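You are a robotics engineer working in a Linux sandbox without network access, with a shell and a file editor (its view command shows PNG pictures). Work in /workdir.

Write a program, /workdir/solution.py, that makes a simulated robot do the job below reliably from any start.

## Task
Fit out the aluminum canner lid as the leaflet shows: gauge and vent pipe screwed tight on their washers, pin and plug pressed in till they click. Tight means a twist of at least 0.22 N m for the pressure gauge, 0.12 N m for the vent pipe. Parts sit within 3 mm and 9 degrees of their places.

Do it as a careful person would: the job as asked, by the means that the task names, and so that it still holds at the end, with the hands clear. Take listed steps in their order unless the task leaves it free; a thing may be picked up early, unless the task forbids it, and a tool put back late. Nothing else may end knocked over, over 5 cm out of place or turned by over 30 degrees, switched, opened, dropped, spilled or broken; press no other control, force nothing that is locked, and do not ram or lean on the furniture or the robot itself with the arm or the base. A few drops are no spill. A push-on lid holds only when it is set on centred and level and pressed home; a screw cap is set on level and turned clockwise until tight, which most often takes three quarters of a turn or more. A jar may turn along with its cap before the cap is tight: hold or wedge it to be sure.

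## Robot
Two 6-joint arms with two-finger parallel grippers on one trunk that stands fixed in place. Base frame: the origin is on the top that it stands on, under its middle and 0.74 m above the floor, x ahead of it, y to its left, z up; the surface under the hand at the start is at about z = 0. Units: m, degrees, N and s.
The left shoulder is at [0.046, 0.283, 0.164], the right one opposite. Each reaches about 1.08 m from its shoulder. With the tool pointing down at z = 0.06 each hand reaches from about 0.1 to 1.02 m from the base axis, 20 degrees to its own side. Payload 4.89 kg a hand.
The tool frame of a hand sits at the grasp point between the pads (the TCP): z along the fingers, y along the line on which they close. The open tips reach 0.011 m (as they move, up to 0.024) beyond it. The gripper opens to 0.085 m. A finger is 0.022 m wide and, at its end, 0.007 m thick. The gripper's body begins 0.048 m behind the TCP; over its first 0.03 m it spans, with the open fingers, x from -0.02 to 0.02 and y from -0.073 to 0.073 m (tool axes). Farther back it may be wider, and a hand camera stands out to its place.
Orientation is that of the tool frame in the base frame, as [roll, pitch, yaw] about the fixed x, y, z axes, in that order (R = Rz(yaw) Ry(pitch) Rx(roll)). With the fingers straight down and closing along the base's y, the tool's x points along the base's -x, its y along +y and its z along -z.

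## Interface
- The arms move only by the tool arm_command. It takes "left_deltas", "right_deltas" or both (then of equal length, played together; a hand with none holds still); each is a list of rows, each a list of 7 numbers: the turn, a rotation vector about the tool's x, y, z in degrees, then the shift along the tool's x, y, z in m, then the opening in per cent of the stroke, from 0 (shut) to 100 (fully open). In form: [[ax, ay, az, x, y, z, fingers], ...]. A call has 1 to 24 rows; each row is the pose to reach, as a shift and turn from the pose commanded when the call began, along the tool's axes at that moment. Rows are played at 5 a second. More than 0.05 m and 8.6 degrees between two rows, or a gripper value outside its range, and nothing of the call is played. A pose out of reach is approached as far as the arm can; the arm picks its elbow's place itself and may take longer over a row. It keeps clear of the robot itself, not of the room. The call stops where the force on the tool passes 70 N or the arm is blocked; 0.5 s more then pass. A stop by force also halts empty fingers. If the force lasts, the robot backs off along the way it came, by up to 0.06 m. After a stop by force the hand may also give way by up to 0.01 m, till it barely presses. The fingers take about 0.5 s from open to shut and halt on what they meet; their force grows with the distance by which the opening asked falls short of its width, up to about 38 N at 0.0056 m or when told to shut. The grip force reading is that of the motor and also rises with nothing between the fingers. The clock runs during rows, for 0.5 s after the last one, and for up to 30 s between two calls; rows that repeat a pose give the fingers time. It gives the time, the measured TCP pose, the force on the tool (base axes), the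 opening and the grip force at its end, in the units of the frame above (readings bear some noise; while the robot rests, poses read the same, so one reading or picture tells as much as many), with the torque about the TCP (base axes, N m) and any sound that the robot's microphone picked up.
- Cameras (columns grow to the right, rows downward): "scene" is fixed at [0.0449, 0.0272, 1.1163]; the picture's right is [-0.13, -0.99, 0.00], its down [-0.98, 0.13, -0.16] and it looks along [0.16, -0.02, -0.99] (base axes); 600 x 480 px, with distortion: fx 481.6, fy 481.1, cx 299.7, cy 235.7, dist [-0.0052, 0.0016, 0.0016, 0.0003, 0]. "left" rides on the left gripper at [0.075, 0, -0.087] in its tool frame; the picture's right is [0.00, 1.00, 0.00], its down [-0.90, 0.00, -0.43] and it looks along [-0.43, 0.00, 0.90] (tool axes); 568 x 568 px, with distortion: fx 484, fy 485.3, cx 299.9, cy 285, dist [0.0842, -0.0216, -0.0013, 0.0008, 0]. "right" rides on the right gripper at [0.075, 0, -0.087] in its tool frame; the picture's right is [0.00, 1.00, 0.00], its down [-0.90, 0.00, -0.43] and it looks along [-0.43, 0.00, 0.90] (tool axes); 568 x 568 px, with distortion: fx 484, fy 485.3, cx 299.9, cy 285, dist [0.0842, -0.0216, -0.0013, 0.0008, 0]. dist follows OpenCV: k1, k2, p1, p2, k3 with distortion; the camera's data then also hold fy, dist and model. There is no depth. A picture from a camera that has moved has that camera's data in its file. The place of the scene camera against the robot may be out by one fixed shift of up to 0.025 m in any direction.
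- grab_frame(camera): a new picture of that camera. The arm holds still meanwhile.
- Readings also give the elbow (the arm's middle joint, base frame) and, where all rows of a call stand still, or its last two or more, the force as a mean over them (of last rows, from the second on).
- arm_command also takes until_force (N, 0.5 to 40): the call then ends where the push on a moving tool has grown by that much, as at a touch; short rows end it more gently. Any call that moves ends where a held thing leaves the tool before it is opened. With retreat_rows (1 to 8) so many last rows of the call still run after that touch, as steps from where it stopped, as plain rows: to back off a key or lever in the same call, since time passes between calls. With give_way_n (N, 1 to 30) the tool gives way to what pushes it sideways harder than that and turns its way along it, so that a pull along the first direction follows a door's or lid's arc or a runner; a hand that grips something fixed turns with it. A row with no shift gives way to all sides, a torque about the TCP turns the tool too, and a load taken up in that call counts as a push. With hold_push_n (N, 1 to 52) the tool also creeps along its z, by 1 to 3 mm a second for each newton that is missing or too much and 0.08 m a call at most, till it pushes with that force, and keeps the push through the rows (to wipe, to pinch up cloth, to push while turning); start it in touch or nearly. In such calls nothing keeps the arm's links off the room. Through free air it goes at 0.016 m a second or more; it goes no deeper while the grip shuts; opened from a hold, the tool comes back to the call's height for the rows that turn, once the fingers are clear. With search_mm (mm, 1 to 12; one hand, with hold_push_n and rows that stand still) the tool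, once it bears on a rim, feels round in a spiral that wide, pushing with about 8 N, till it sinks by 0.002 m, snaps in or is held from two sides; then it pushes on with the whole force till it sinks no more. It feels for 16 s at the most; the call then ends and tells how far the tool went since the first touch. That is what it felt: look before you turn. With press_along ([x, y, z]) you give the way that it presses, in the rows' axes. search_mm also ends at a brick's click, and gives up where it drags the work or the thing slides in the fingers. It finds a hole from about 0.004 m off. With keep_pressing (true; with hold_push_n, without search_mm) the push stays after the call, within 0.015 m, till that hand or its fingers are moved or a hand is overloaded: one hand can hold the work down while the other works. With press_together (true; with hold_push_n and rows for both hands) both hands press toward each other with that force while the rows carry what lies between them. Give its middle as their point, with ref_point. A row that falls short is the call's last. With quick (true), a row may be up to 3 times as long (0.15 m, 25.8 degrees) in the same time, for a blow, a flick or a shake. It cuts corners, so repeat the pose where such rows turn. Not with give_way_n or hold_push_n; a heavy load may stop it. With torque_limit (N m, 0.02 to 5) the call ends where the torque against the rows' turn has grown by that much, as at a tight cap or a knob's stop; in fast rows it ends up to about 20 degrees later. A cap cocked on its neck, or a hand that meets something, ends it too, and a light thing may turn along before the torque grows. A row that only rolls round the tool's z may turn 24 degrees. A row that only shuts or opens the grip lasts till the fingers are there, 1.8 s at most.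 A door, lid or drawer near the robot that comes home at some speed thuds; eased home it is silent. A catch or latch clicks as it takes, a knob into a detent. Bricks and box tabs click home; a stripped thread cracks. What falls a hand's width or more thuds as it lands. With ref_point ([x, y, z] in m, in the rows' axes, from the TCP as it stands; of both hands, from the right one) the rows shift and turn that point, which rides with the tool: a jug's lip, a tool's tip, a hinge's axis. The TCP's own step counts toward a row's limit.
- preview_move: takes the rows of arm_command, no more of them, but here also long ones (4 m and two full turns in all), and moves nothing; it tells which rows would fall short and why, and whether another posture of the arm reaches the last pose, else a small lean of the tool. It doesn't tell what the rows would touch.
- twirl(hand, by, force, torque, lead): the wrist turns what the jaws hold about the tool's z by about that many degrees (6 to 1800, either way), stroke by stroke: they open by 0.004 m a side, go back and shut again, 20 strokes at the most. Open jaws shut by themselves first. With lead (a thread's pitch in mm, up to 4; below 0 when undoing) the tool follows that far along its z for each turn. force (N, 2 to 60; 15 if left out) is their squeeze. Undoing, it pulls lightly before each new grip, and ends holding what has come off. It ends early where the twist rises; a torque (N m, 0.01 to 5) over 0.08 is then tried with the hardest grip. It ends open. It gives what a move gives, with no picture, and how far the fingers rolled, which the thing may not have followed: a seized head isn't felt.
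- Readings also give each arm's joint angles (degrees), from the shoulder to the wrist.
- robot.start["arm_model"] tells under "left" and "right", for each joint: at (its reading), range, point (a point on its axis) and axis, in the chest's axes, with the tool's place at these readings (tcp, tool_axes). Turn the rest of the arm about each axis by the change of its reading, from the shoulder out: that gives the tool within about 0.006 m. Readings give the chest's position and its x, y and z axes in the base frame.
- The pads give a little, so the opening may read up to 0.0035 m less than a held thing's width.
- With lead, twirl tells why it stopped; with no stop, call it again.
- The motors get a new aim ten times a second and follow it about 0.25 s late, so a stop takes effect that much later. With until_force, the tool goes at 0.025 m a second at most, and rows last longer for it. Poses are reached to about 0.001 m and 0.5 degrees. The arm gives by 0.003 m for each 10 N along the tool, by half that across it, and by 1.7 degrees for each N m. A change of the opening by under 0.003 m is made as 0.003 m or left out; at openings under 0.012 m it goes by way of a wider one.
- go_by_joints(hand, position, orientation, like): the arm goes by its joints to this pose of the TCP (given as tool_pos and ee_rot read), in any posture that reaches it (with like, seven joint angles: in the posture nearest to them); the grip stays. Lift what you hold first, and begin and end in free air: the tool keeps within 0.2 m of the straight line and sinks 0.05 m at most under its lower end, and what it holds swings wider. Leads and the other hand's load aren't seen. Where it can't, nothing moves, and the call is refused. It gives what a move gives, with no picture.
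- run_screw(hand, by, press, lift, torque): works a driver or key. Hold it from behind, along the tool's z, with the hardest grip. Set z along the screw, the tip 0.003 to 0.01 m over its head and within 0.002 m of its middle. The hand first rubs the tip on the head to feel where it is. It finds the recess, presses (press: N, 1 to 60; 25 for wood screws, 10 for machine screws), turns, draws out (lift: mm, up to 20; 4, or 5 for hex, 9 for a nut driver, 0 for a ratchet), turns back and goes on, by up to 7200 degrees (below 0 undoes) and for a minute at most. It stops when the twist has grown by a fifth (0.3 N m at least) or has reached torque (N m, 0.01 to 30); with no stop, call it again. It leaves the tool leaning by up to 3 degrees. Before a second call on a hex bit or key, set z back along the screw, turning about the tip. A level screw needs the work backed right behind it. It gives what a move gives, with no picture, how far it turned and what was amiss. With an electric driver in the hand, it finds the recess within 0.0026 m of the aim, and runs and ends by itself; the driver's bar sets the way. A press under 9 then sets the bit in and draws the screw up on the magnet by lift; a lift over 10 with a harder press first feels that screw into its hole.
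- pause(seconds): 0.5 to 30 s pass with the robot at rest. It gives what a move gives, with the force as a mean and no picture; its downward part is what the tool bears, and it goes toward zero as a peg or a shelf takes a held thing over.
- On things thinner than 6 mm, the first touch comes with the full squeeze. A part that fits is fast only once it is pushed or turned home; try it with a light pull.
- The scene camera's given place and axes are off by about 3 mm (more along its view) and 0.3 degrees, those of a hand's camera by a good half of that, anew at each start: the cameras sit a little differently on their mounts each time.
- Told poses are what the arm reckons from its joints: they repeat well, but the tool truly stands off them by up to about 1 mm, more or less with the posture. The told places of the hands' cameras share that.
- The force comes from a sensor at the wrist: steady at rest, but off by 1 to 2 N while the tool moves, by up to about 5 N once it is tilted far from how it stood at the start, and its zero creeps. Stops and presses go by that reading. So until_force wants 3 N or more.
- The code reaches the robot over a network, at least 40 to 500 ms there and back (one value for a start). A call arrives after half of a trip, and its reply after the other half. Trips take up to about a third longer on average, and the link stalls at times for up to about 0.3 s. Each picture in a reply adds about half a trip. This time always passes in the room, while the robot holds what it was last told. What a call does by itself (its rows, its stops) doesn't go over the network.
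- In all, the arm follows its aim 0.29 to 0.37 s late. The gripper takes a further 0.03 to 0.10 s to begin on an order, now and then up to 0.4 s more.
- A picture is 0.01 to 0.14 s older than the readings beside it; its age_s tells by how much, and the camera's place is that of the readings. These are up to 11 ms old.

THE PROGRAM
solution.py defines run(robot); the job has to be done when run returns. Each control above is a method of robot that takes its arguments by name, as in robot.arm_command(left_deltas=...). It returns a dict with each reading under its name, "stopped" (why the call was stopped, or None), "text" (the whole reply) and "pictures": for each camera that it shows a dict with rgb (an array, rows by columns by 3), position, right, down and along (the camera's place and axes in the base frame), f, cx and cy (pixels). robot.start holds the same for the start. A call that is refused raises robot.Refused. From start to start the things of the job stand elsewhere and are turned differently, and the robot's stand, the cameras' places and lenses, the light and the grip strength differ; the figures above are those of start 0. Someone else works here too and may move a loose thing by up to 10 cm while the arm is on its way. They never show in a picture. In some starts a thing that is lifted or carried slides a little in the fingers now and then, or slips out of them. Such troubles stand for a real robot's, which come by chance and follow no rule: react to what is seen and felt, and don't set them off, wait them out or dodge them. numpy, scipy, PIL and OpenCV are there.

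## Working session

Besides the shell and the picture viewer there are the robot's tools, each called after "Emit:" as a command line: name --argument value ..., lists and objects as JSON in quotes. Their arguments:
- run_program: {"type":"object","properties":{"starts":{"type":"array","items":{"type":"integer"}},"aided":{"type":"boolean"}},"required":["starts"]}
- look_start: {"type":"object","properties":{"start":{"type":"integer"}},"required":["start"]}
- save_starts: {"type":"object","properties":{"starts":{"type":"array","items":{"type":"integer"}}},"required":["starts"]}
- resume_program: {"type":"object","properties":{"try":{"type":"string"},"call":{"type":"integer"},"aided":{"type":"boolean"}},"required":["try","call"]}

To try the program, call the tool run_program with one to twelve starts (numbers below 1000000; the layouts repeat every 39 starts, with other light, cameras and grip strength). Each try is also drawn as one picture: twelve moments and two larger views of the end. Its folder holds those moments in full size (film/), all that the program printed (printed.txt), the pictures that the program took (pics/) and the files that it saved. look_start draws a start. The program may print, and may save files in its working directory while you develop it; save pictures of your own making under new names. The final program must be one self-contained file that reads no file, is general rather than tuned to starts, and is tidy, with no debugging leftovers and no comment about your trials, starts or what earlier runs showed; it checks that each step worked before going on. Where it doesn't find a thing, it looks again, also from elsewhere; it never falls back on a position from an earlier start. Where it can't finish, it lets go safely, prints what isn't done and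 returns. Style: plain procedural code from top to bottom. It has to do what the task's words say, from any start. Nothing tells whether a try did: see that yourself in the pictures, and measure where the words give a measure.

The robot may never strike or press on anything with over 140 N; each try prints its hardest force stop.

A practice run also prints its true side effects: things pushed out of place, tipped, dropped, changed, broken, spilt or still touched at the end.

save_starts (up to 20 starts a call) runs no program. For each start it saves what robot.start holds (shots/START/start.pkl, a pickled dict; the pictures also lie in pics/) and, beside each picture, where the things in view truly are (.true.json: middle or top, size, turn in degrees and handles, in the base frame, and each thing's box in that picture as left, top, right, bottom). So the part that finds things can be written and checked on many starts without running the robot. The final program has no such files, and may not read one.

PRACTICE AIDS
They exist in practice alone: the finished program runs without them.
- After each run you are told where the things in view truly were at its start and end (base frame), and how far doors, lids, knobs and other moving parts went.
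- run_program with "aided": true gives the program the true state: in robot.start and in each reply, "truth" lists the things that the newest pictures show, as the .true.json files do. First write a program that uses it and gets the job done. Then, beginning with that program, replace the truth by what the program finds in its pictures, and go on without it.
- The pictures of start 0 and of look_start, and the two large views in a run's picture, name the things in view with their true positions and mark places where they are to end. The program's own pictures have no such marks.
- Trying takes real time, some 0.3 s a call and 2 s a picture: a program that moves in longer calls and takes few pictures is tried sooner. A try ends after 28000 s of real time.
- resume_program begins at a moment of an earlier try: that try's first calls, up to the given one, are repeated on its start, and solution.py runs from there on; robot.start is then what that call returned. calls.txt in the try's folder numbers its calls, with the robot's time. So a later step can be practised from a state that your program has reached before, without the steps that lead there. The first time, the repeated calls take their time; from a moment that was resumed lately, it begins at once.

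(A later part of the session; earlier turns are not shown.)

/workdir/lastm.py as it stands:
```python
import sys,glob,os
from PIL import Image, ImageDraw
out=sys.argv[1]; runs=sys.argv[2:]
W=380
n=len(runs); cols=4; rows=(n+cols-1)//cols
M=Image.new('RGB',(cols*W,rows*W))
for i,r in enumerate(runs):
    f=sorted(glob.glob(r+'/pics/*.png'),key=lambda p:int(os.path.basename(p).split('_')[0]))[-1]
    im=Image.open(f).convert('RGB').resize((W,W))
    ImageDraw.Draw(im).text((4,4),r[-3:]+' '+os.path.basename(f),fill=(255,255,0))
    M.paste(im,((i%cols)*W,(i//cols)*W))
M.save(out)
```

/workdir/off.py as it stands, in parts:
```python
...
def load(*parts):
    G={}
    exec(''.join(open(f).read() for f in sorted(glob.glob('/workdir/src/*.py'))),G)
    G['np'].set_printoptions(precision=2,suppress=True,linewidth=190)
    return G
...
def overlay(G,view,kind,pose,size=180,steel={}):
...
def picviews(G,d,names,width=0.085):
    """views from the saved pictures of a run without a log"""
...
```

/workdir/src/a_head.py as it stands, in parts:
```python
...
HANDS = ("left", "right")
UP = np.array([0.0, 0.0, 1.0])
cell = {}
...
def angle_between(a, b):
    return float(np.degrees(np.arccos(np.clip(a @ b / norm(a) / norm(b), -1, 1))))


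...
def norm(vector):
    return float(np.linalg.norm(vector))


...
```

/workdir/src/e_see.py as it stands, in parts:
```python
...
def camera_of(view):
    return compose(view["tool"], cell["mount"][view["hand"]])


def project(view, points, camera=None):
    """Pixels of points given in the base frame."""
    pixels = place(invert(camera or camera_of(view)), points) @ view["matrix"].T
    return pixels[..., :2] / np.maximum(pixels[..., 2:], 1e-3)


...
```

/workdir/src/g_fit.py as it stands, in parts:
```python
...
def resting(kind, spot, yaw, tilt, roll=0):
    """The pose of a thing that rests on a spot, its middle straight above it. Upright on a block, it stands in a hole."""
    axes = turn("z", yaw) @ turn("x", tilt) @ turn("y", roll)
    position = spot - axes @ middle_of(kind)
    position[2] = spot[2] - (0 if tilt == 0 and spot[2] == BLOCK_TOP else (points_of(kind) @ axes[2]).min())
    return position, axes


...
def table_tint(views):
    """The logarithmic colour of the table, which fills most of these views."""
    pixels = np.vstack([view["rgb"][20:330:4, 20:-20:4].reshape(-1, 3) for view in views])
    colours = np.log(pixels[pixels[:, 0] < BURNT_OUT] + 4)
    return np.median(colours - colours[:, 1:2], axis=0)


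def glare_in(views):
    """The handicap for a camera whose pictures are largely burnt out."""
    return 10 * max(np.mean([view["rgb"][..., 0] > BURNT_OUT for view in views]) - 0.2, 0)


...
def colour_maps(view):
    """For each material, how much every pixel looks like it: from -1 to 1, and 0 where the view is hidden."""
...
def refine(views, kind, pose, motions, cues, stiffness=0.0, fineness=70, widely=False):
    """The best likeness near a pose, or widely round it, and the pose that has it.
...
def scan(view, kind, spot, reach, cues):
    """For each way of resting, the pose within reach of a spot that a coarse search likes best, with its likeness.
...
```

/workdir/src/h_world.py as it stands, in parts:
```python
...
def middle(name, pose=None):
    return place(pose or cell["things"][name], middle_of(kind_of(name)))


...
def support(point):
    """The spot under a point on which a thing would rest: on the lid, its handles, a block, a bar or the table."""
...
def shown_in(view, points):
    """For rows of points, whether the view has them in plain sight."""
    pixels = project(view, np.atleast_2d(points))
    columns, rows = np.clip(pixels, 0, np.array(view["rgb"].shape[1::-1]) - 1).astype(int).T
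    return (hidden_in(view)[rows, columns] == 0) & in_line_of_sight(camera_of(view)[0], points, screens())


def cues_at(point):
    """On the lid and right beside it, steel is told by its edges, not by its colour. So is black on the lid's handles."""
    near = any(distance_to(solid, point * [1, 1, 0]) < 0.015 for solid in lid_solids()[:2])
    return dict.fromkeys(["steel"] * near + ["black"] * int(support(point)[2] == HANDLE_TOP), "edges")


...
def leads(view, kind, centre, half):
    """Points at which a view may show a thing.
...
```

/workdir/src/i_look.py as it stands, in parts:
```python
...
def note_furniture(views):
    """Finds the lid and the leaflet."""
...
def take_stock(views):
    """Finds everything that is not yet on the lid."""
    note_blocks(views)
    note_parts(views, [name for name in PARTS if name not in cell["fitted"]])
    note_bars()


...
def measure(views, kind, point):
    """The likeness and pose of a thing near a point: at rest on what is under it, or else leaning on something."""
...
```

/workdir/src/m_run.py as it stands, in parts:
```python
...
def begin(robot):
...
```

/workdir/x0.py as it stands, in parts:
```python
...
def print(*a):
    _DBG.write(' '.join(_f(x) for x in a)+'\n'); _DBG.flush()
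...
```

Emit:
run_program --starts '[484,485,486,487,488,489,490,491,492,493,494,495]'

```text
start 484: the program ran to its end; ended at 1244 s after 625 calls; force stops 0; side effects: none; picture: runs/068_start484/film.png
truly, at the start (base frame, m): aluminum lid middle [0.302, 0.049, 0.016], turned -81.0 degrees; red washer middle [0.24, -0.221, 0.028], turned -91.0 degrees; blue washer middle [0.188, -0.22, 0.028], turned -91.0 degrees; weight regulator middle [0.288, -0.3, 0.024], turned -82.0 degrees; weight ring middle [0.257, 0.396, 0.005], turned 161.0 degrees; weight ring middle [0.065, 0.275, 0.005], turned -88.0 degrees; pressure gauge middle [0.412, 0.296, 0.012], turned -62.0 degrees; lock pin middle [0.34, 0.379, 0.009], turned 52.0 degrees; safety plug middle [0.083, 0.049, 0.01], turned -31.0 degrees; leaflet middle [0.595, 0.081, 0.133], turned -85.0 degrees; fitting block middle [0.24, 0.3, 0.009], turned -90.0 degrees
truly, at the end (base frame, m): weight ring middle [0.253, 0.043, 0.058], turned 176.0 degrees
Setback with the gauge: the gauge does not go in.
The lid is fitted out.

start 485: the program ran to its end; ended at 1409 s after 617 calls; force stops 0; side effects: none; picture: runs/068_start485/film.png
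truly, at the start (base frame, m): aluminum lid middle [0.278, -0.11, 0.016], turned -178.0 degrees; red washer middle [0.371, -0.364, 0.028], turned -90.0 degrees; blue washer middle [0.319, -0.363, 0.028], turned -90.0 degrees; weight regulator middle [0.38, -0.479, 0.024], turned -42.0 degrees; weight ring middle [0.461, 0.256, 0.005], turned -11.0 degrees; weight ring middle [0.077, 0.283, 0.005], turned -37.0 degrees; vent pipe middle [0.515, 0.094, 0.009], turned 5.0 degrees; lock pin middle [0.362, 0.278, 0.009], turned 54.0 degrees; safety plug middle [0.22, -0.283, 0.01], turned -50.0 degrees; leaflet middle [0.591, -0.18, 0.133], turned -86.0 degrees; fitting block middle [0.29, 0.15, 0.009], turned -90.0 degrees; washer block middle [0.319, -0.363, 0.013], turned -90.0 degrees
truly, at the end (base frame, m): aluminum lid middle [0.276, -0.11, 0.016], turned -177.0 degrees; red washer middle [0.279, -0.151, 0.031], turned -129.0 degrees; weight regulator middle [0.275, -0.062, 0.072], turned -39.0 degrees; weight ring middle [0.275, -0.062, 0.058], turned -63.0 degrees; weight ring middle [0.275, -0.061, 0.068], turned -149.0 degrees; pressure gauge middle [0.278, -0.151, 0.063], turned -175.0 degrees; vent pipe middle [0.274, -0.062, 0.046], turned -82.0 degrees; safety plug middle [0.202, -0.109, 0.031], turned -47.0 degrees
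Setback with the regulator: the regulator is no longer where it was.
Setback with the ring 1: the ring 1 has dropped.
Setback with the ring 1: the ring 1 has dropped.
The lid is fitted out.

start 486: the program ran to its end; ended at 1285 s after 512 calls; force stops 0; side effects: none; picture: runs/068_start486/film.png
truly, at the start (base frame, m): aluminum lid middle [0.38, -0.046, 0.016], turned -93.0 degrees; red washer middle [0.472, -0.317, 0.028], turned -93.0 degrees; blue washer middle [0.42, -0.315, 0.028], turned -93.0 degrees; weight regulator middle [0.155, -0.046, 0.024], turned -124.0 degrees; weight ring middle [0.544, 0.223, 0.005], turned -158.0 degrees; weight ring middle [0.414, 0.295, 0.005], turned 12.0 degrees; pressure gauge middle [0.212, 0.386, 0.012], turned -84.0 degrees; vent pipe middle [0.25, 0.309, 0.009], turned 148.0 degrees; lock pin middle [0.312, 0.287, 0.009], turned -85.0 degrees; safety plug middle [0.151, -0.177, 0.01], turned 178.0 degrees; leaflet middle [0.686, -0.046, 0.133], turned -95.0 degrees; washer block middle [0.42, -0.315, 0.013], turned -93.0 degrees
truly, at the end (base frame, m): aluminum lid middle [0.379, -0.045, 0.016], turned -93.0 degrees; red washer middle [0.421, -0.048, 0.031], turned -66.0 degrees; weight regulator middle [0.331, -0.043, 0.072], turned -112.0 degrees; weight ring middle [0.331, -0.043, 0.068], turned 169.0 degrees; weight ring middle [0.331, -0.043, 0.058], turned -35.0 degrees; pressure gauge middle [0.42, -0.047, 0.063], turned -92.0 degrees; lock pin middle [0.379, 0.029, 0.03], turned 102.0 degrees; safety plug middle [0.371, -0.119, 0.031], turned -155.0 degrees
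The lid is fitted out.

start 487: the program ran to its end; ended at 2326 s after 965 calls; force stops 0; side effects: none; picture: runs/068_start487/film.png
truly, at the start (base frame, m): aluminum lid middle [0.36, -0.072, 0.016], turned -93.0 degrees; red washer middle [0.461, -0.307, 0.028], turned -73.0 degrees; blue washer middle [0.411, -0.322, 0.028], turned -73.0 degrees; weight regulator middle [0.145, -0.092, 0.024], turned -62.0 degrees; weight ring middle [0.182, 0.194, 0.005], turned -63.0 degrees; weight ring middle [0.357, 0.318, 0.005], turned -81.0 degrees; pressure gauge middle [0.137, 0.088, 0.012], turned -20.0 degrees; vent pipe middle [0.282, 0.283, 0.009], turned 147.0 degrees; lock pin middle [0.413, 0.355, 0.009], turned 77.0 degrees; safety plug middle [0.116, -0.148, 0.01], turned 78.0 degrees; fitting block middle [0.34, 0.2, 0.009], turned -90.0 degrees; leaflet middle [0.701, 0.022, 0.133], turned -86.0 degrees; washer block middle [0.411, -0.322, 0.013], turned -73.0 degrees
truly, at the end (base frame, m): aluminum lid middle [0.359, -0.073, 0.016], turned -93.0 degrees; weight regulator middle [0.311, -0.071, 0.072], turned -51.0 degrees; weight ring middle [0.311, -0.072, 0.068], turned -81.0 degrees; weight ring middle [0.311, -0.071, 0.058], turned -96.0 degrees; pressure gauge middle [0.4, -0.075, 0.063], turned -91.0 degrees; lock pin middle [0.359, 0.001, 0.03], turned -44.0 degrees; safety plug middle [0.35, -0.147, 0.032], turned 104.0 degrees
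Setback with the pin: the fingers missed the pin.
Setback with the gauge: the gauge has dropped.
Setback with the gauge: the gauge does not go in.
Setback with the gauge: the gauge has dropped.
Setback with the gauge: the gauge does not go in.
The lid is fitted out.

start 488: the program ran to its end; ended at 1166 s after 511 calls; force stops 0; side effects: none; picture: runs/068_start488/film.png
truly, at the start (base frame, m): aluminum lid middle [0.291, -0.119, 0.016], turned -176.0 degrees; red washer middle [0.315, -0.339, 0.028], turned -72.0 degrees; blue washer middle [0.265, -0.355, 0.028], turned -72.0 degrees; weight regulator middle [0.301, -0.473, 0.024], turned -119.0 degrees; weight ring middle [0.441, 0.267, 0.005], turned -133.0 degrees; weight ring middle [0.489, 0.085, 0.005], turned -40.0 degrees; pressure gauge middle [0.203, 0.248, 0.012], turned -55.0 degrees; vent pipe middle [0.367, 0.28, 0.009], turned -38.0 degrees; lock pin middle [0.209, 0.351, 0.009], turned -177.0 degrees; safety plug middle [0.202, -0.466, 0.01], turned -24.0 degrees; leaflet middle [0.598, -0.196, 0.133], turned -89.0 degrees; fitting block middle [0.29, 0.15, 0.009], turned -90.0 degrees
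truly, at the end (base frame, m): aluminum lid middle [0.293, -0.118, 0.016], turned 179.0 degrees; red washer middle [0.291, -0.16, 0.031], turned -133.0 degrees; weight regulator middle [0.294, -0.069, 0.072], turned -46.0 degrees; weight ring middle [0.294, -0.069, 0.058], turned 180.0 degrees; weight ring middle [0.294, -0.069, 0.068], turned -57.0 degrees; pressure gauge middle [0.292, -0.159, 0.063], turned -174.0 degrees; lock pin middle [0.367, -0.116, 0.031], turned 71.0 degrees; safety plug middle [0.219, -0.112, 0.032], turned 64.0 degrees
The lid is fitted out.

start 489: the program ran to its end; ended at 991 s after 465 calls; force stops 0; side effects: none; picture: runs/068_start489/film.png
truly, at the start (base frame, m): aluminum lid middle [0.376, -0.154, 0.016], turned -94.0 degrees; red washer middle [0.471, -0.397, 0.028], turned -96.0 degrees; blue washer middle [0.419, -0.392, 0.028], turned -96.0 degrees; weight regulator middle [0.384, -0.48, 0.024], turned -62.0 degrees; weight ring middle [0.076, -0.069, 0.005], turned -131.0 degrees; weight ring middle [0.429, 0.234, 0.005], turned -109.0 degrees; pressure gauge middle [0.326, 0.188, 0.012], turned -178.0 degrees; vent pipe middle [0.171, 0.04, 0.009], turned 55.0 degrees; lock pin middle [0.176, 0.169, 0.009], turned -178.0 degrees; safety plug middle [0.16, -0.177, 0.01], turned 159.0 degrees; leaflet middle [0.676, -0.203, 0.133], turned -86.0 degrees; washer block middle [0.419, -0.392, 0.013], turned -96.0 degrees; fitting block middle [0.34, 0.1, 0.009], turned -90.0 degrees
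truly, at the end (base frame, m): aluminum lid middle [0.375, -0.154, 0.016], turned -95.0 degrees; red washer middle [0.418, -0.157, 0.031], turned -47.0 degrees; weight regulator middle [0.327, -0.15, 0.072], turned -6.0 degrees; weight ring middle [0.327, -0.151, 0.068], turned 29.0 degrees; weight ring middle [0.326, -0.15, 0.058], turned -144.0 degrees; pressure gauge middle [0.417, -0.157, 0.063], turned -93.0 degrees; lock pin middle [0.377, -0.08, 0.03], turned 69.0 degrees; safety plug middle [0.365, -0.227, 0.031], turned -176.0 degrees
The lid is fitted out.

start 490: the program ran to its end; ended at 1361 s after 560 calls; force stops 0; side effects: none; picture: runs/068_start490/film.png
truly, at the start (base frame, m): aluminum lid middle [0.23, -0.045, 0.016], turned 1.0 degrees; red washer middle [0.326, -0.264, 0.028], turned -56.0 degrees; blue washer middle [0.283, -0.293, 0.028], turned -56.0 degrees; weight regulator middle [0.184, -0.466, 0.024], turned 65.0 degrees; weight ring middle [0.499, 0.22, 0.005], turned -84.0 degrees; weight ring middle [0.089, 0.209, 0.005], turned -12.0 degrees; vent pipe middle [0.382, 0.155, 0.009], turned 85.0 degrees; lock pin middle [0.267, 0.412, 0.009], turned -150.0 degrees; safety plug middle [0.277, -0.379, 0.01], turned -110.0 degrees; leaflet middle [0.61, -0.157, 0.133], turned -95.0 degrees
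truly, at the end (base frame, m): aluminum lid middle [0.227, -0.047, 0.016], turned 0.0 degrees; red washer middle [0.227, -0.005, 0.031], turned 8.0 degrees; weight regulator middle [0.226, -0.095, 0.072], turned 154.0 degrees; weight ring middle [0.227, -0.095, 0.058], turned -131.0 degrees; weight ring middle [0.226, -0.095, 0.068], turned -42.0 degrees; pressure gauge middle [0.227, -0.006, 0.063], turned 3.0 degrees; vent pipe middle [0.226, -0.095, 0.046], turned -138.0 degrees; lock pin middle [0.153, -0.051, 0.03], turned -138.0 degrees; safety plug middle [0.301, -0.051, 0.031], turned 78.0 degrees
Setback with the regulator: the fingers missed the regulator.
The lid is fitted out.

start 491: the program ran to its end; ended at 1166 s after 522 calls; force stops 0; side effects: none; picture: runs/068_start491/film.png
truly, at the start (base frame, m): aluminum lid middle [0.289, -0.041, 0.016], turned 2.0 degrees; red washer middle [0.373, -0.238, 0.028], turned -75.0 degrees; blue washer middle [0.323, -0.251, 0.028], turned -75.0 degrees; weight ring middle [0.178, 0.367, 0.005], turned 139.0 degrees; weight ring middle [0.043, 0.224, 0.005], turned -118.0 degrees; pressure gauge middle [0.389, 0.167, 0.012], turned 12.0 degrees; vent pipe middle [0.25, 0.302, 0.009], turned 46.0 degrees; lock pin middle [0.324, 0.4, 0.009], turned 168.0 degrees; safety plug middle [0.11, -0.271, 0.01], turned -89.0 degrees; leaflet middle [0.663, -0.123, 0.133], turned -90.0 degrees; washer block middle [0.323, -0.251, 0.013], turned -75.0 degrees; fitting block middle [0.29, 0.25, 0.009], turned -90.0 degrees
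truly, at the end (base frame, m): aluminum lid middle [0.287, -0.041, 0.016], turned 1.0 degrees; red washer middle [0.287, 0.0, 0.031], turned -114.0 degrees; blue washer middle [0.288, -0.089, 0.031], turned -134.0 degrees; weight regulator middle [0.289, -0.089, 0.072], turned 166.0 degrees; weight ring middle [0.288, -0.089, 0.068], turned -53.0 degrees; weight ring middle [0.289, -0.088, 0.058], turned -161.0 degrees; pressure gauge middle [0.286, 0.0, 0.063], turned 3.0 degrees; vent pipe middle [0.288, -0.089, 0.046], turned -93.0 degrees; lock pin middle [0.213, -0.047, 0.031], turned 105.0 degrees; safety plug middle [0.361, -0.044, 0.032], turned -73.0 degrees
The lid is fitted out.

start 492: the program ran to its end; ended at 1217 s after 514 calls; force stops 0; side effects: none; picture: runs/068_start492/film.png
truly, at the start (base frame, m): aluminum lid middle [0.304, -0.041, 0.016], turned -168.0 degrees; red washer middle [0.434, -0.311, 0.028], turned -101.0 degrees; blue washer middle [0.383, -0.301, 0.028], turned -101.0 degrees; weight regulator middle [0.249, -0.366, 0.024], turned -63.0 degrees; weight ring middle [0.111, 0.176, 0.005], turned 138.0 degrees; weight ring middle [0.193, 0.256, 0.005], turned 101.0 degrees; pressure gauge middle [0.215, 0.338, 0.012], turned 92.0 degrees; vent pipe middle [0.559, 0.165, 0.009], turned 167.0 degrees; lock pin middle [0.255, 0.261, 0.009], turned 162.0 degrees; safety plug middle [0.27, -0.447, 0.01], turned 30.0 degrees; leaflet middle [0.648, -0.163, 0.133], turned -102.0 degrees; fitting block middle [0.34, 0.2, 0.009], turned -90.0 degrees; washer block middle [0.383, -0.301, 0.013], turned -101.0 degrees
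truly, at the end (base frame, m): aluminum lid middle [0.302, -0.042, 0.016], turned -168.0 degrees; weight regulator middle [0.293, 0.005, 0.072], turned -60.0 degrees; weight ring middle [0.293, 0.005, 0.068], turned 105.0 degrees; weight ring middle [0.293, 0.005, 0.058], turned 84.0 degrees; pressure gauge middle [0.31, -0.082, 0.063], turned -166.0 degrees; vent pipe middle [0.292, 0.005, 0.046], turned -144.0 degrees; safety plug middle [0.229, -0.053, 0.031], turned 56.0 degrees
Setback with the pin: the fingers missed the pin.
The lid is fitted out.

start 493: the program ran to its end; ended at 2432 s after 738 calls; force stops 0; side effects: none; picture: runs/068_start493/film.png
truly, at the start (base frame, m): aluminum lid middle [0.439, -0.156, 0.016], turned 91.0 degrees; red washer middle [0.441, -0.435, 0.028], turned -97.0 degrees; blue washer middle [0.389, -0.429, 0.028], turned -97.0 degrees; weight regulator middle [0.421, -0.573, 0.024], turned -111.0 degrees; weight ring middle [0.431, 0.225, 0.005], turned -80.0 degrees; weight ring middle [0.118, 0.031, 0.005], turned 135.0 degrees; pressure gauge middle [0.14, 0.226, 0.012], turned 170.0 degrees; vent pipe middle [0.473, 0.067, 0.009], turned 127.0 degrees; lock pin middle [0.36, 0.265, 0.009], turned -150.0 degrees; safety plug middle [0.18, -0.271, 0.01], turned -85.0 degrees; leaflet middle [0.706, -0.14, 0.133], turned -89.0 degrees; washer block middle [0.389, -0.429, 0.013], turned -97.0 degrees; fitting block middle [0.34, 0.1, 0.009], turned -90.0 degrees
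truly, at the end (base frame, m): aluminum lid middle [0.439, -0.156, 0.016], turned 91.0 degrees; red washer middle [0.441, -0.435, 0.028], turned -97.0 degrees; blue washer middle [0.389, -0.429, 0.028], turned -97.0 degrees; weight regulator middle [0.421, -0.573, 0.024], turned -111.0 degrees; weight ring middle [0.431, 0.225, 0.005], turned -80.0 degrees; weight ring middle [0.118, 0.031, 0.005], turned 135.0 degrees; pressure gauge middle [0.14, 0.226, 0.012], turned 170.0 degrees; vent pipe middle [0.473, 0.067, 0.009], turned 127.0 degrees; lock pin middle [0.408, -0.205, 0.043], turned -123.0 degrees; safety plug middle [0.442, -0.082, 0.031], turned -55.0 degrees
Setback with the pin: the pin has dropped.
Setback with the pin: the pin is not to be found.
Setback with the pin: the pin is not to be found.
Setback with the pin: the pin is not to be found.
Not done: pin, blue washer, red washer, vent, gauge, regulator, ring 1, ring 2, last check.

start 494: the program ran to its end; ended at 1318 s after 596 calls; force stops 0; side effects: none; picture: runs/068_start494/film.png
truly, at the start (base frame, m): aluminum lid middle [0.306, -0.061, 0.016], turned 163.0 degrees; red washer middle [0.384, -0.304, 0.028], turned -90.0 degrees; blue washer middle [0.332, -0.304, 0.028], turned -90.0 degrees; weight regulator middle [0.388, -0.459, 0.024], turned 40.0 degrees; weight ring middle [0.174, 0.175, 0.005], turned 98.0 degrees; weight ring middle [0.472, 0.341, 0.005], turned 57.0 degrees; pressure gauge middle [0.392, 0.29, 0.012], turned -176.0 degrees; vent pipe middle [0.548, 0.1, 0.009], turned -91.0 degrees; lock pin middle [0.393, 0.373, 0.009], turned 10.0 degrees; safety plug middle [0.322, -0.406, 0.01], turned -31.0 degrees; leaflet middle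 [0.661, -0.157, 0.133], turned -86.0 degrees; fitting block middle [0.34, 0.2, 0.009], turned -90.0 degrees; washer block middle [0.332, -0.304, 0.013], turned -90.0 degrees
truly, at the end (base frame, m): aluminum lid middle [0.305, -0.061, 0.016], turned 162.0 degrees; red washer middle [0.291, -0.101, 0.031], turned -121.0 degrees; weight regulator middle [0.32, -0.015, 0.072], turned 114.0 degrees; weight ring middle [0.32, -0.014, 0.068], turned 81.0 degrees; weight ring middle [0.32, -0.015, 0.058], turned 10.0 degrees; pressure gauge middle [0.291, -0.101, 0.063], turned 166.0 degrees; vent pipe middle [0.32, -0.016, 0.046], turned -94.0 degrees; lock pin middle [0.376, -0.081, 0.03], turned 55.0 degrees; safety plug middle [0.236, -0.034, 0.032], turned -19.0 degrees
The lid is fitted out.

start 495: the program ran to its end; ended at 1566 s after 659 calls; force stops 0; side effects: none; picture: runs/068_start495/film.png
truly, at the start (base frame, m): aluminum lid middle [0.355, -0.095, 0.016], turned 77.0 degrees; red washer middle [0.392, -0.358, 0.028], turned -93.0 degrees; blue washer middle [0.34, -0.355, 0.028], turned -93.0 degrees; weight regulator middle [0.073, -0.289, 0.024], turned -3.0 degrees; weight ring middle [0.262, 0.298, 0.005], turned 87.0 degrees; weight ring middle [0.229, 0.239, 0.005], turned 7.0 degrees; pressure gauge middle [0.43, 0.19, 0.012], turned 73.0 degrees; vent pipe middle [0.335, 0.247, 0.009], turned 173.0 degrees; lock pin middle [0.381, 0.291, 0.009], turned 106.0 degrees; safety plug middle [0.294, -0.436, 0.01], turned -112.0 degrees; leaflet middle [0.647, -0.136, 0.133], turned -93.0 degrees; washer block middle [0.34, -0.355, 0.013], turned -93.0 degrees; fitting block middle [0.331, 0.153, 0.009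], turned -89.0 degrees
truly, at the end (base frame, m): aluminum lid middle [0.354, -0.096, 0.016], turned 77.0 degrees; red washer middle [0.312, -0.086, 0.031], turned -123.0 degrees; weight regulator middle [0.4, -0.106, 0.072], turned 40.0 degrees; weight ring middle [0.4, -0.106, 0.058], turned 59.0 degrees; weight ring middle [0.4, -0.106, 0.068], turned -17.0 degrees; pressure gauge middle [0.313, -0.087, 0.063], turned 79.0 degrees; lock pin middle [0.341, -0.169, 0.03], turned -66.0 degrees; safety plug middle [0.374, -0.025, 0.032], turned -95.0 degrees
Setback with the blue washer: the blue washer has dropped.
The lid is fitted out.
```

```bash
cd /workdir; cmp solution.py old/solution_068.py && echo same; python3 lastm.py /tmp/m.png runs/068_start4* | tail -2; timeout 200 python3 t78.py runs/068_start484 runs/068_start488 | tail -3; ls runs/068_start493/pics/*.png | sed 's/.*\///; s/.png//' | sort -n | head -100 | tr '\n' ' ' | sed 's/_left/L/g; s/_right/R/g'
```

```text
same
484 [(0.74, 1.7), (0.74, 0.9)]
488 [(0.67, 5.5), (0.73, 3.9)]
000L 000R 000_scene 008L 010L 013L 016L 025R 028R 031R 033R 037R 040R 043R 046R 048R 051R 053R 056R 065L 067L 070L 072L 075L 077L 080L 082L 085L 087L 090L 097L 119L 122L 129R 139R 141R 144R 146R 148R 155L 157L 160L 162L 165L 167L 169L 171L 175L 177L 179L 181L 183L 190R 192R 195R 197R 200R 202R 204R 207R 209R 212R 214R 216R 218R 220R 223R 226R 228R 230R 232R 234R 241L 243L 245L 248L 251L 253L 255L 257L 259L 262L 264L 267L 269L 271L 273L 277L 279L 281L 283L 285L 292R 294R 296R 298R 301R 303R 305R 307R 
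```

View /tmp/m.png

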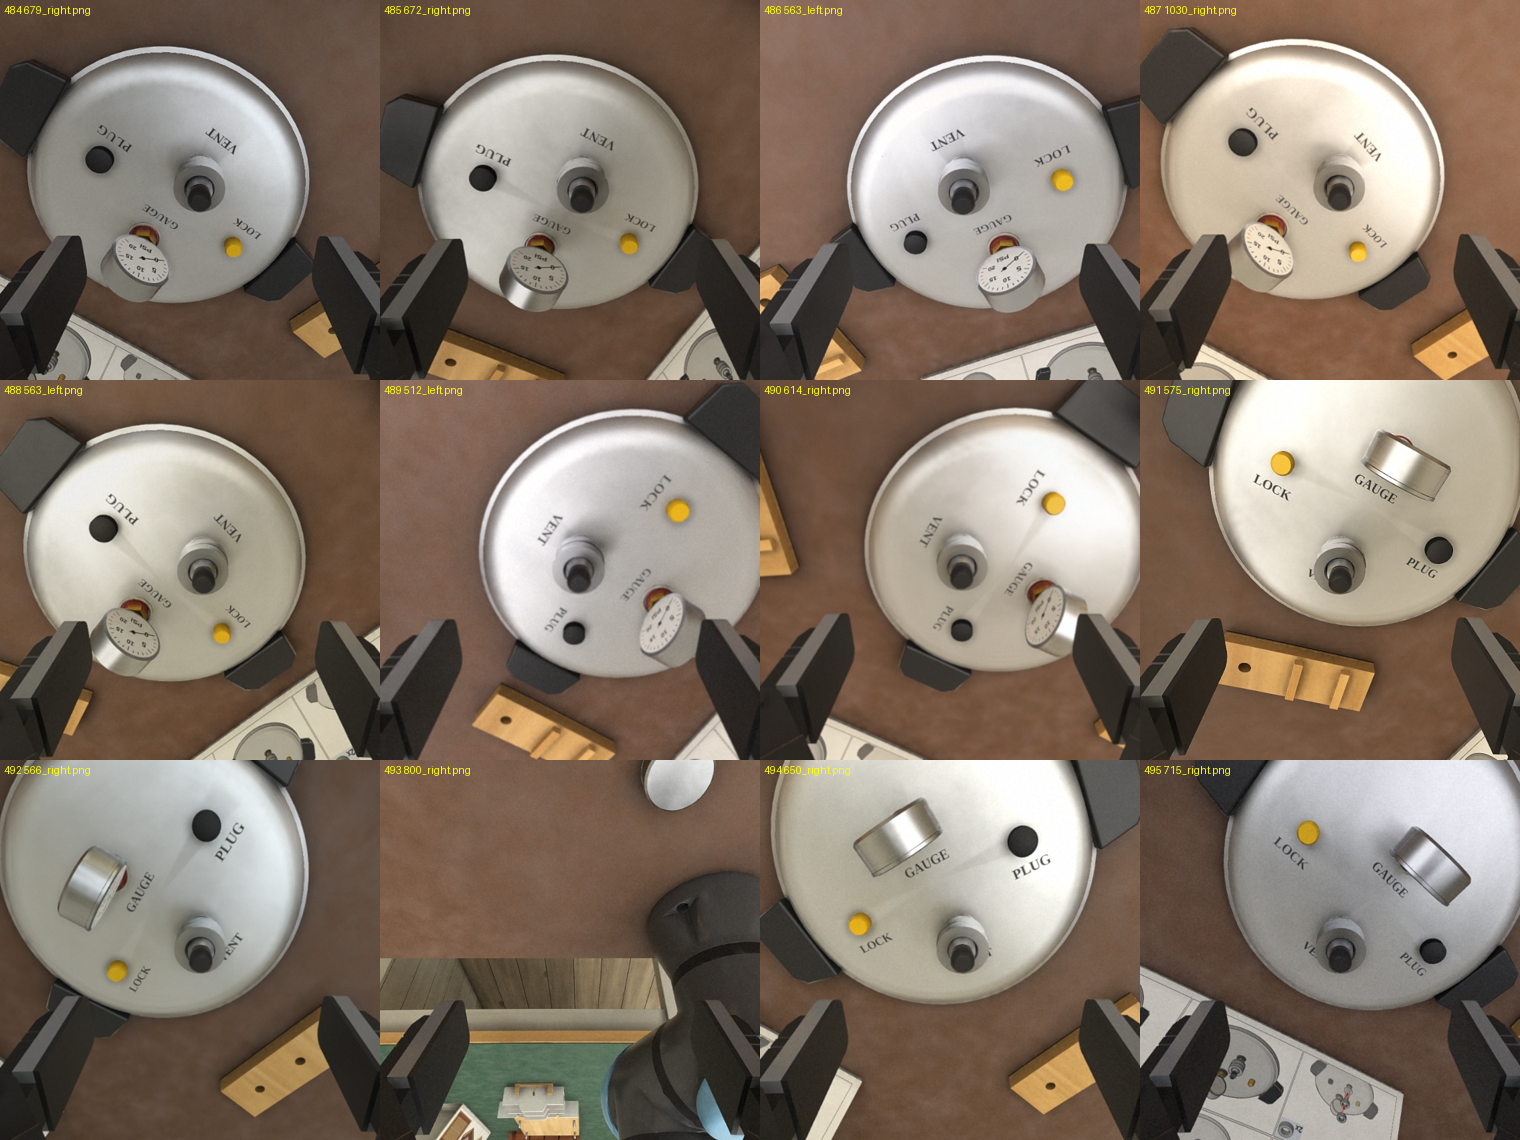

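View /workdir/runs/068_start493/film.png

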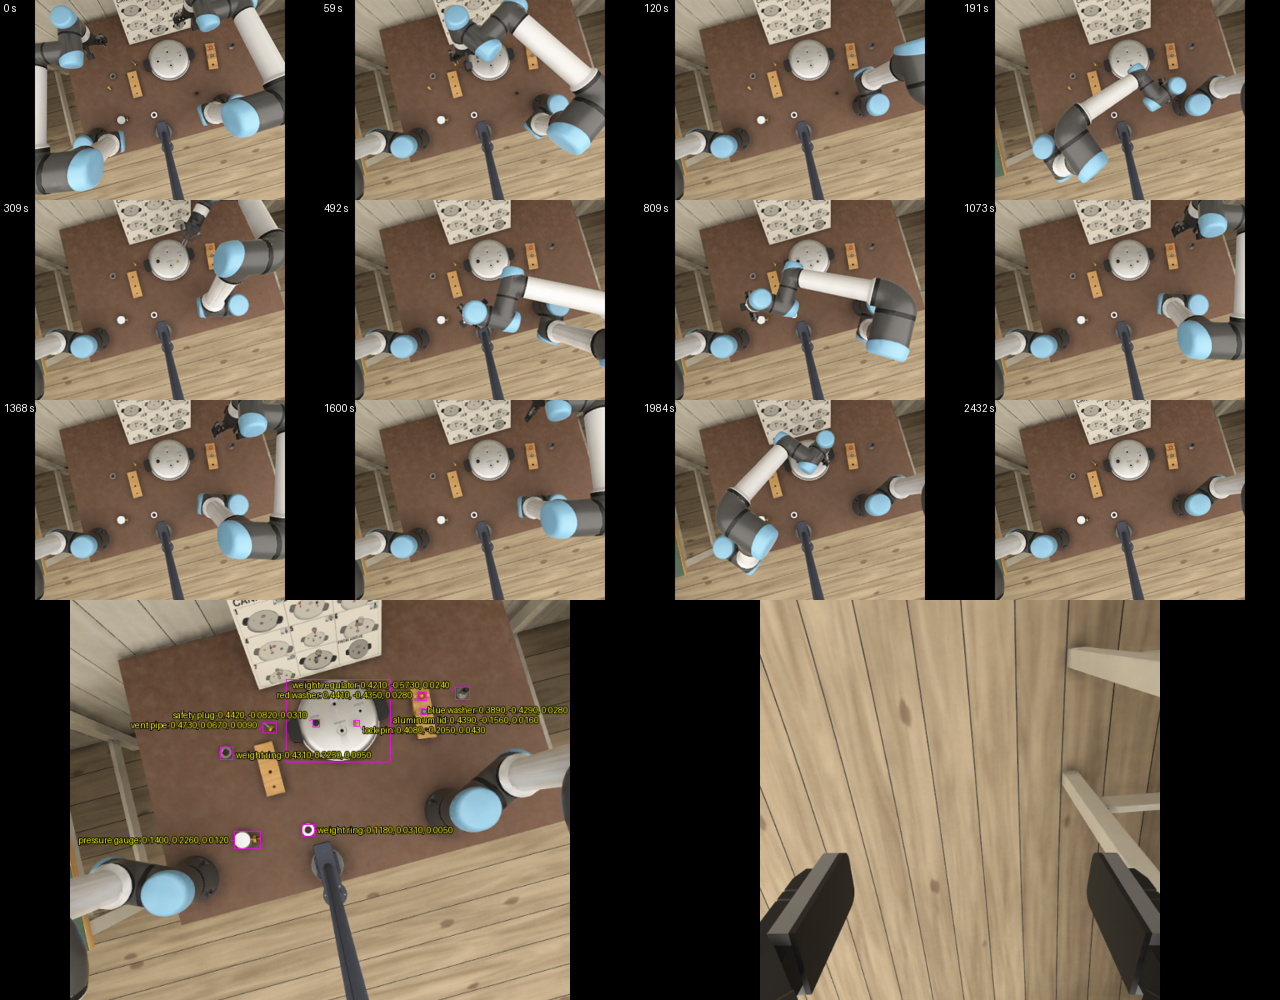

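```bash
cd /workdir; cat > t94.py <<'EOF'
import off,pickle,glob,time,sys,os,re
G=off.load(); globals().update({k:v for k,v in G.items() if not k.startswith('__')})
np.set_printoptions(precision=0,suppress=True)
s=pickle.load(open(sorted(glob.glob('shots/*/start.pkl'))[0],'rb'))
class R: start=s
d='runs/068_start493'; begin(R)
names=[f.split('/')[-1][:-4] for f in sorted(glob.glob(d+'/pics/*.png'),key=lambda p:int(os.path.basename(p).split('_')[0])) if 'scene' not in f and '/000' not in f]
A=off.picviews(G,d,names[:8])
for h in HANDS: cell['tint'][h]=table_tint([v for v in A if v['hand']==h] or A)
note_furniture(A); take_stock(A); c=np.array([.408,-.205,.043])
if __name__=='__main__':
    V=[v for v in off.picviews(G,d,names[32:150]) if shown_in(v,c)[0]]
    print([(v['name'],round(norm(camera_of(v)[0]-c),2)) for v in V])
    V=sorted(V,key=lambda v:norm(camera_of(v)[0]-c)); V=V[:4]+V[-12::3]
    a=[];b=[]
    for v in V:
        u=project(v,c).astype(int); r=int(0.035*484/norm(camera_of(v)[0]-c))
        f=lambda im: cv2.resize(cv2.getRectSubPix(np.float32(im),(2*r,2*r),tuple(map(float,u))),(190,190),interpolation=cv2.INTER_CUBIC)
        im=f(v['rgb'])[...,::-1].clip(0,255).astype(np.uint8).copy(); cv2.putText(im,v['name'],(4,14),0,0.5,(255,0,0)); a.append(im)
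        b.append(np.dstack([f(colour_maps(v)['gold']).clip(-1,1)*127+128]*3).astype(np.uint8))
        print(v['name'],[p*1e3 for p in leads(v,'pin',np.array([.35,0,.02]),.72) if norm((p-c)[:2])<.04],[(round(sc,2),round(angle_between(p[1][:,2],UP)),middle('pin',p)*1e3) for sc,p in scan(v,'pin',support(c),.025,cues_at(c))])
    cv2.imwrite('/tmp/m.png',np.vstack([np.hstack(a),np.hstack(b)]))
EOF
timeout 200 python3 t94.py
```

```text
[('141_right', 0.45), ('144_right', 0.45), ('146_right', 0.47), ('157_left', 0.47), ('167_left', 0.47), ('179_left', 0.44), ('190_right', 0.45), ('192_right', 0.45), ('195_right', 0.48), ('212_right', 0.2), ('214_right', 0.2), ('216_right', 0.45), ('218_right', 0.45), ('220_right', 0.47), ('243_left', 0.47), ('255_left', 0.44), ('262_left', 0.2), ('264_left', 0.2), ('269_left', 0.47), ('281_left', 0.44), ('292_right', 0.45), ('294_right', 0.45), ('296_right', 0.47), ('312_right', 0.19), ('314_right', 0.2), ('317_right', 0.45), ('319_right', 0.45), ('321_right', 0.47), ('343_left', 0.47), ('355_left', 0.44), ('363_left', 0.47), ('374_right', 0.45), ('376_right', 0.45), ('378_right', 0.47), ('383_right', 0.45), ('385_right', 0.45), ('387_right', 0.47), ('409_left', 0.47), ('420_left', 0.44), ('427_left', 0.2), ('429_left', 0.2), ('434_left', 0.47)]
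312_right [array([ 413., -206.,   20.])] [(0.31, 90, array([ 407., -207.,   38.])), (0.53, 180, array([ 408., -206.,   42.]))]
429_left [array([ 405., -204.,   20.])] [(0.32, 90, array([ 407., -212.,   38.])), (0.28, 180, array([ 418., -206.,   42.]))]
264_left [array([ 405., -204.,   20.])] [(0.31, 90, array([ 407., -212.,   38.])), (0.28, 180, array([ 418., -206.,   42.]))]
262_left [array([ 410., -209.,   20.])] [(0.34, 90, array([ 407., -211.,   38.])), (0.36, 180, array([ 406., -204.,   42.]))]
269_left [array([ 410., -210.,   20.])] [(0.33, 90, array([ 408., -211.,   38.])), (0.31, 180, array([ 407., -205.,   42.]))]
243_left [array([ 409., -210.,   20.])] [(0.34, 90, array([ 405., -211.,   38.])), (0.31, 180, array([ 406., -205.,   42.]))]
387_right [array([ 416., -204.,   20.])] [(0.28, 90, array([ 403., -201.,   38.])), (0.33, 180, array([ 410., -205.,   42.]))]
378_right [array([ 416., -204.,   20.])] [(0.3, 90, array([ 403., -207.,   38.])), (0.36, 180, array([ 410., -205.,   42.]))]
```

View /tmp/m.png

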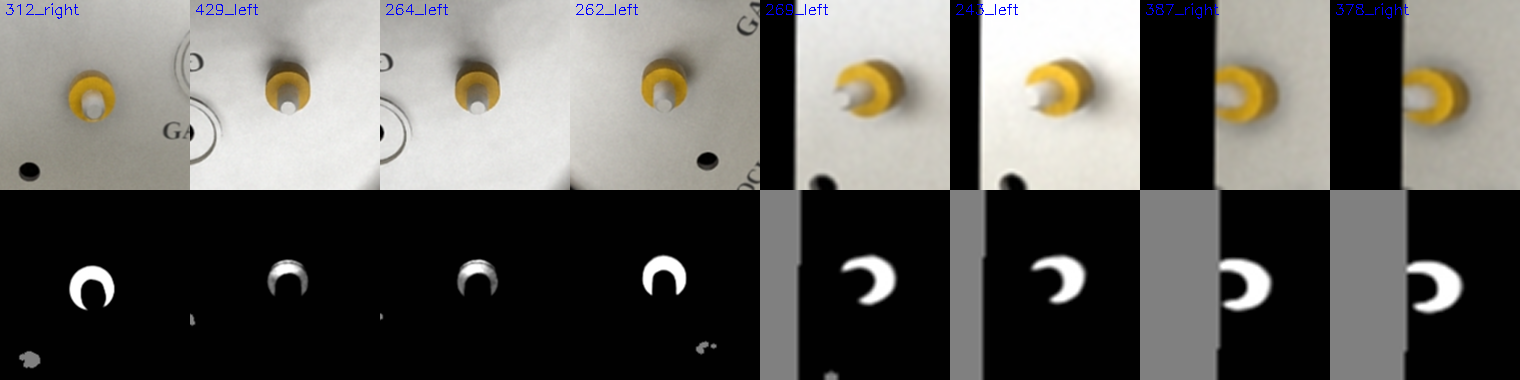

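```bash
cd /workdir; cat > t95.py <<'EOF'
from t94 import *
so=sys.stdout; ims=[]
for p in ('212_right 214_right','262_left 264_left','312_right 314_right','427_left 429_left'):
    V=off.picviews(G,d,p.split()); sys.stdout=open(os.devnull,'w')
    sc,po=measure(V,'pin',c); sys.stdout=so
    up=resting('pin',support(c),0,180); out=[]
    for cues in ({'steel':'edges'},{'steel':None}):
        s2,p2=refine(V,'pin',up,np.eye(6)[:3],cues); out.append((round(s2,2),middle('pin',p2)*1e3,[round(refine([v],'pin',up,np.eye(6)[:2],cues)[0],2) for v in V]))
    print(p,round(sc,2),middle('pin',po)*1e3,round(angle_between(po[1][:,2],UP)),out)
    ims.append(np.vstack([off.overlay(G,v,'pin',p2,220,{'steel':None}) for v in V]))
cv2.imwrite('/tmp/m.png',np.hstack(ims))
print(cell['glare'],{h:glare_in([v for v in A if v['hand']==h]) for h in HANDS})
EOF
timeout 200 python3 t95.py
```

```text
212_right 214_right 0.57 [ 409. -206.   44.] 178 [(0.57, array([ 408., -206.,   44.]), [0.62, 0.53]), (0.56, array([ 409., -206.,   45.]), [0.66, 0.5])]
262_left 264_left 0.44 [ 407. -204.   40.] 176 [(0.34, array([ 408., -206.,   43.]), [0.56, 0.26]), (0.48, array([ 407., -205.,   39.]), [0.62, 0.32])]
312_right 314_right 0.56 [ 410. -206.   42.] 171 [(0.5, array([ 409., -206.,   44.]), [0.63, 0.39]), (0.56, array([ 409., -206.,   45.]), [0.68, 0.48])]
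427_left 429_left 0.45 [ 408. -206.   39.] 172 [(0.41, array([ 407., -206.,   40.]), [0.56, 0.23]), (0.48, array([ 407., -205.,   40.]), [0.62, 0.32])]
{'left': 0, 'right': 0} {'left': 0, 'right': 0}
```

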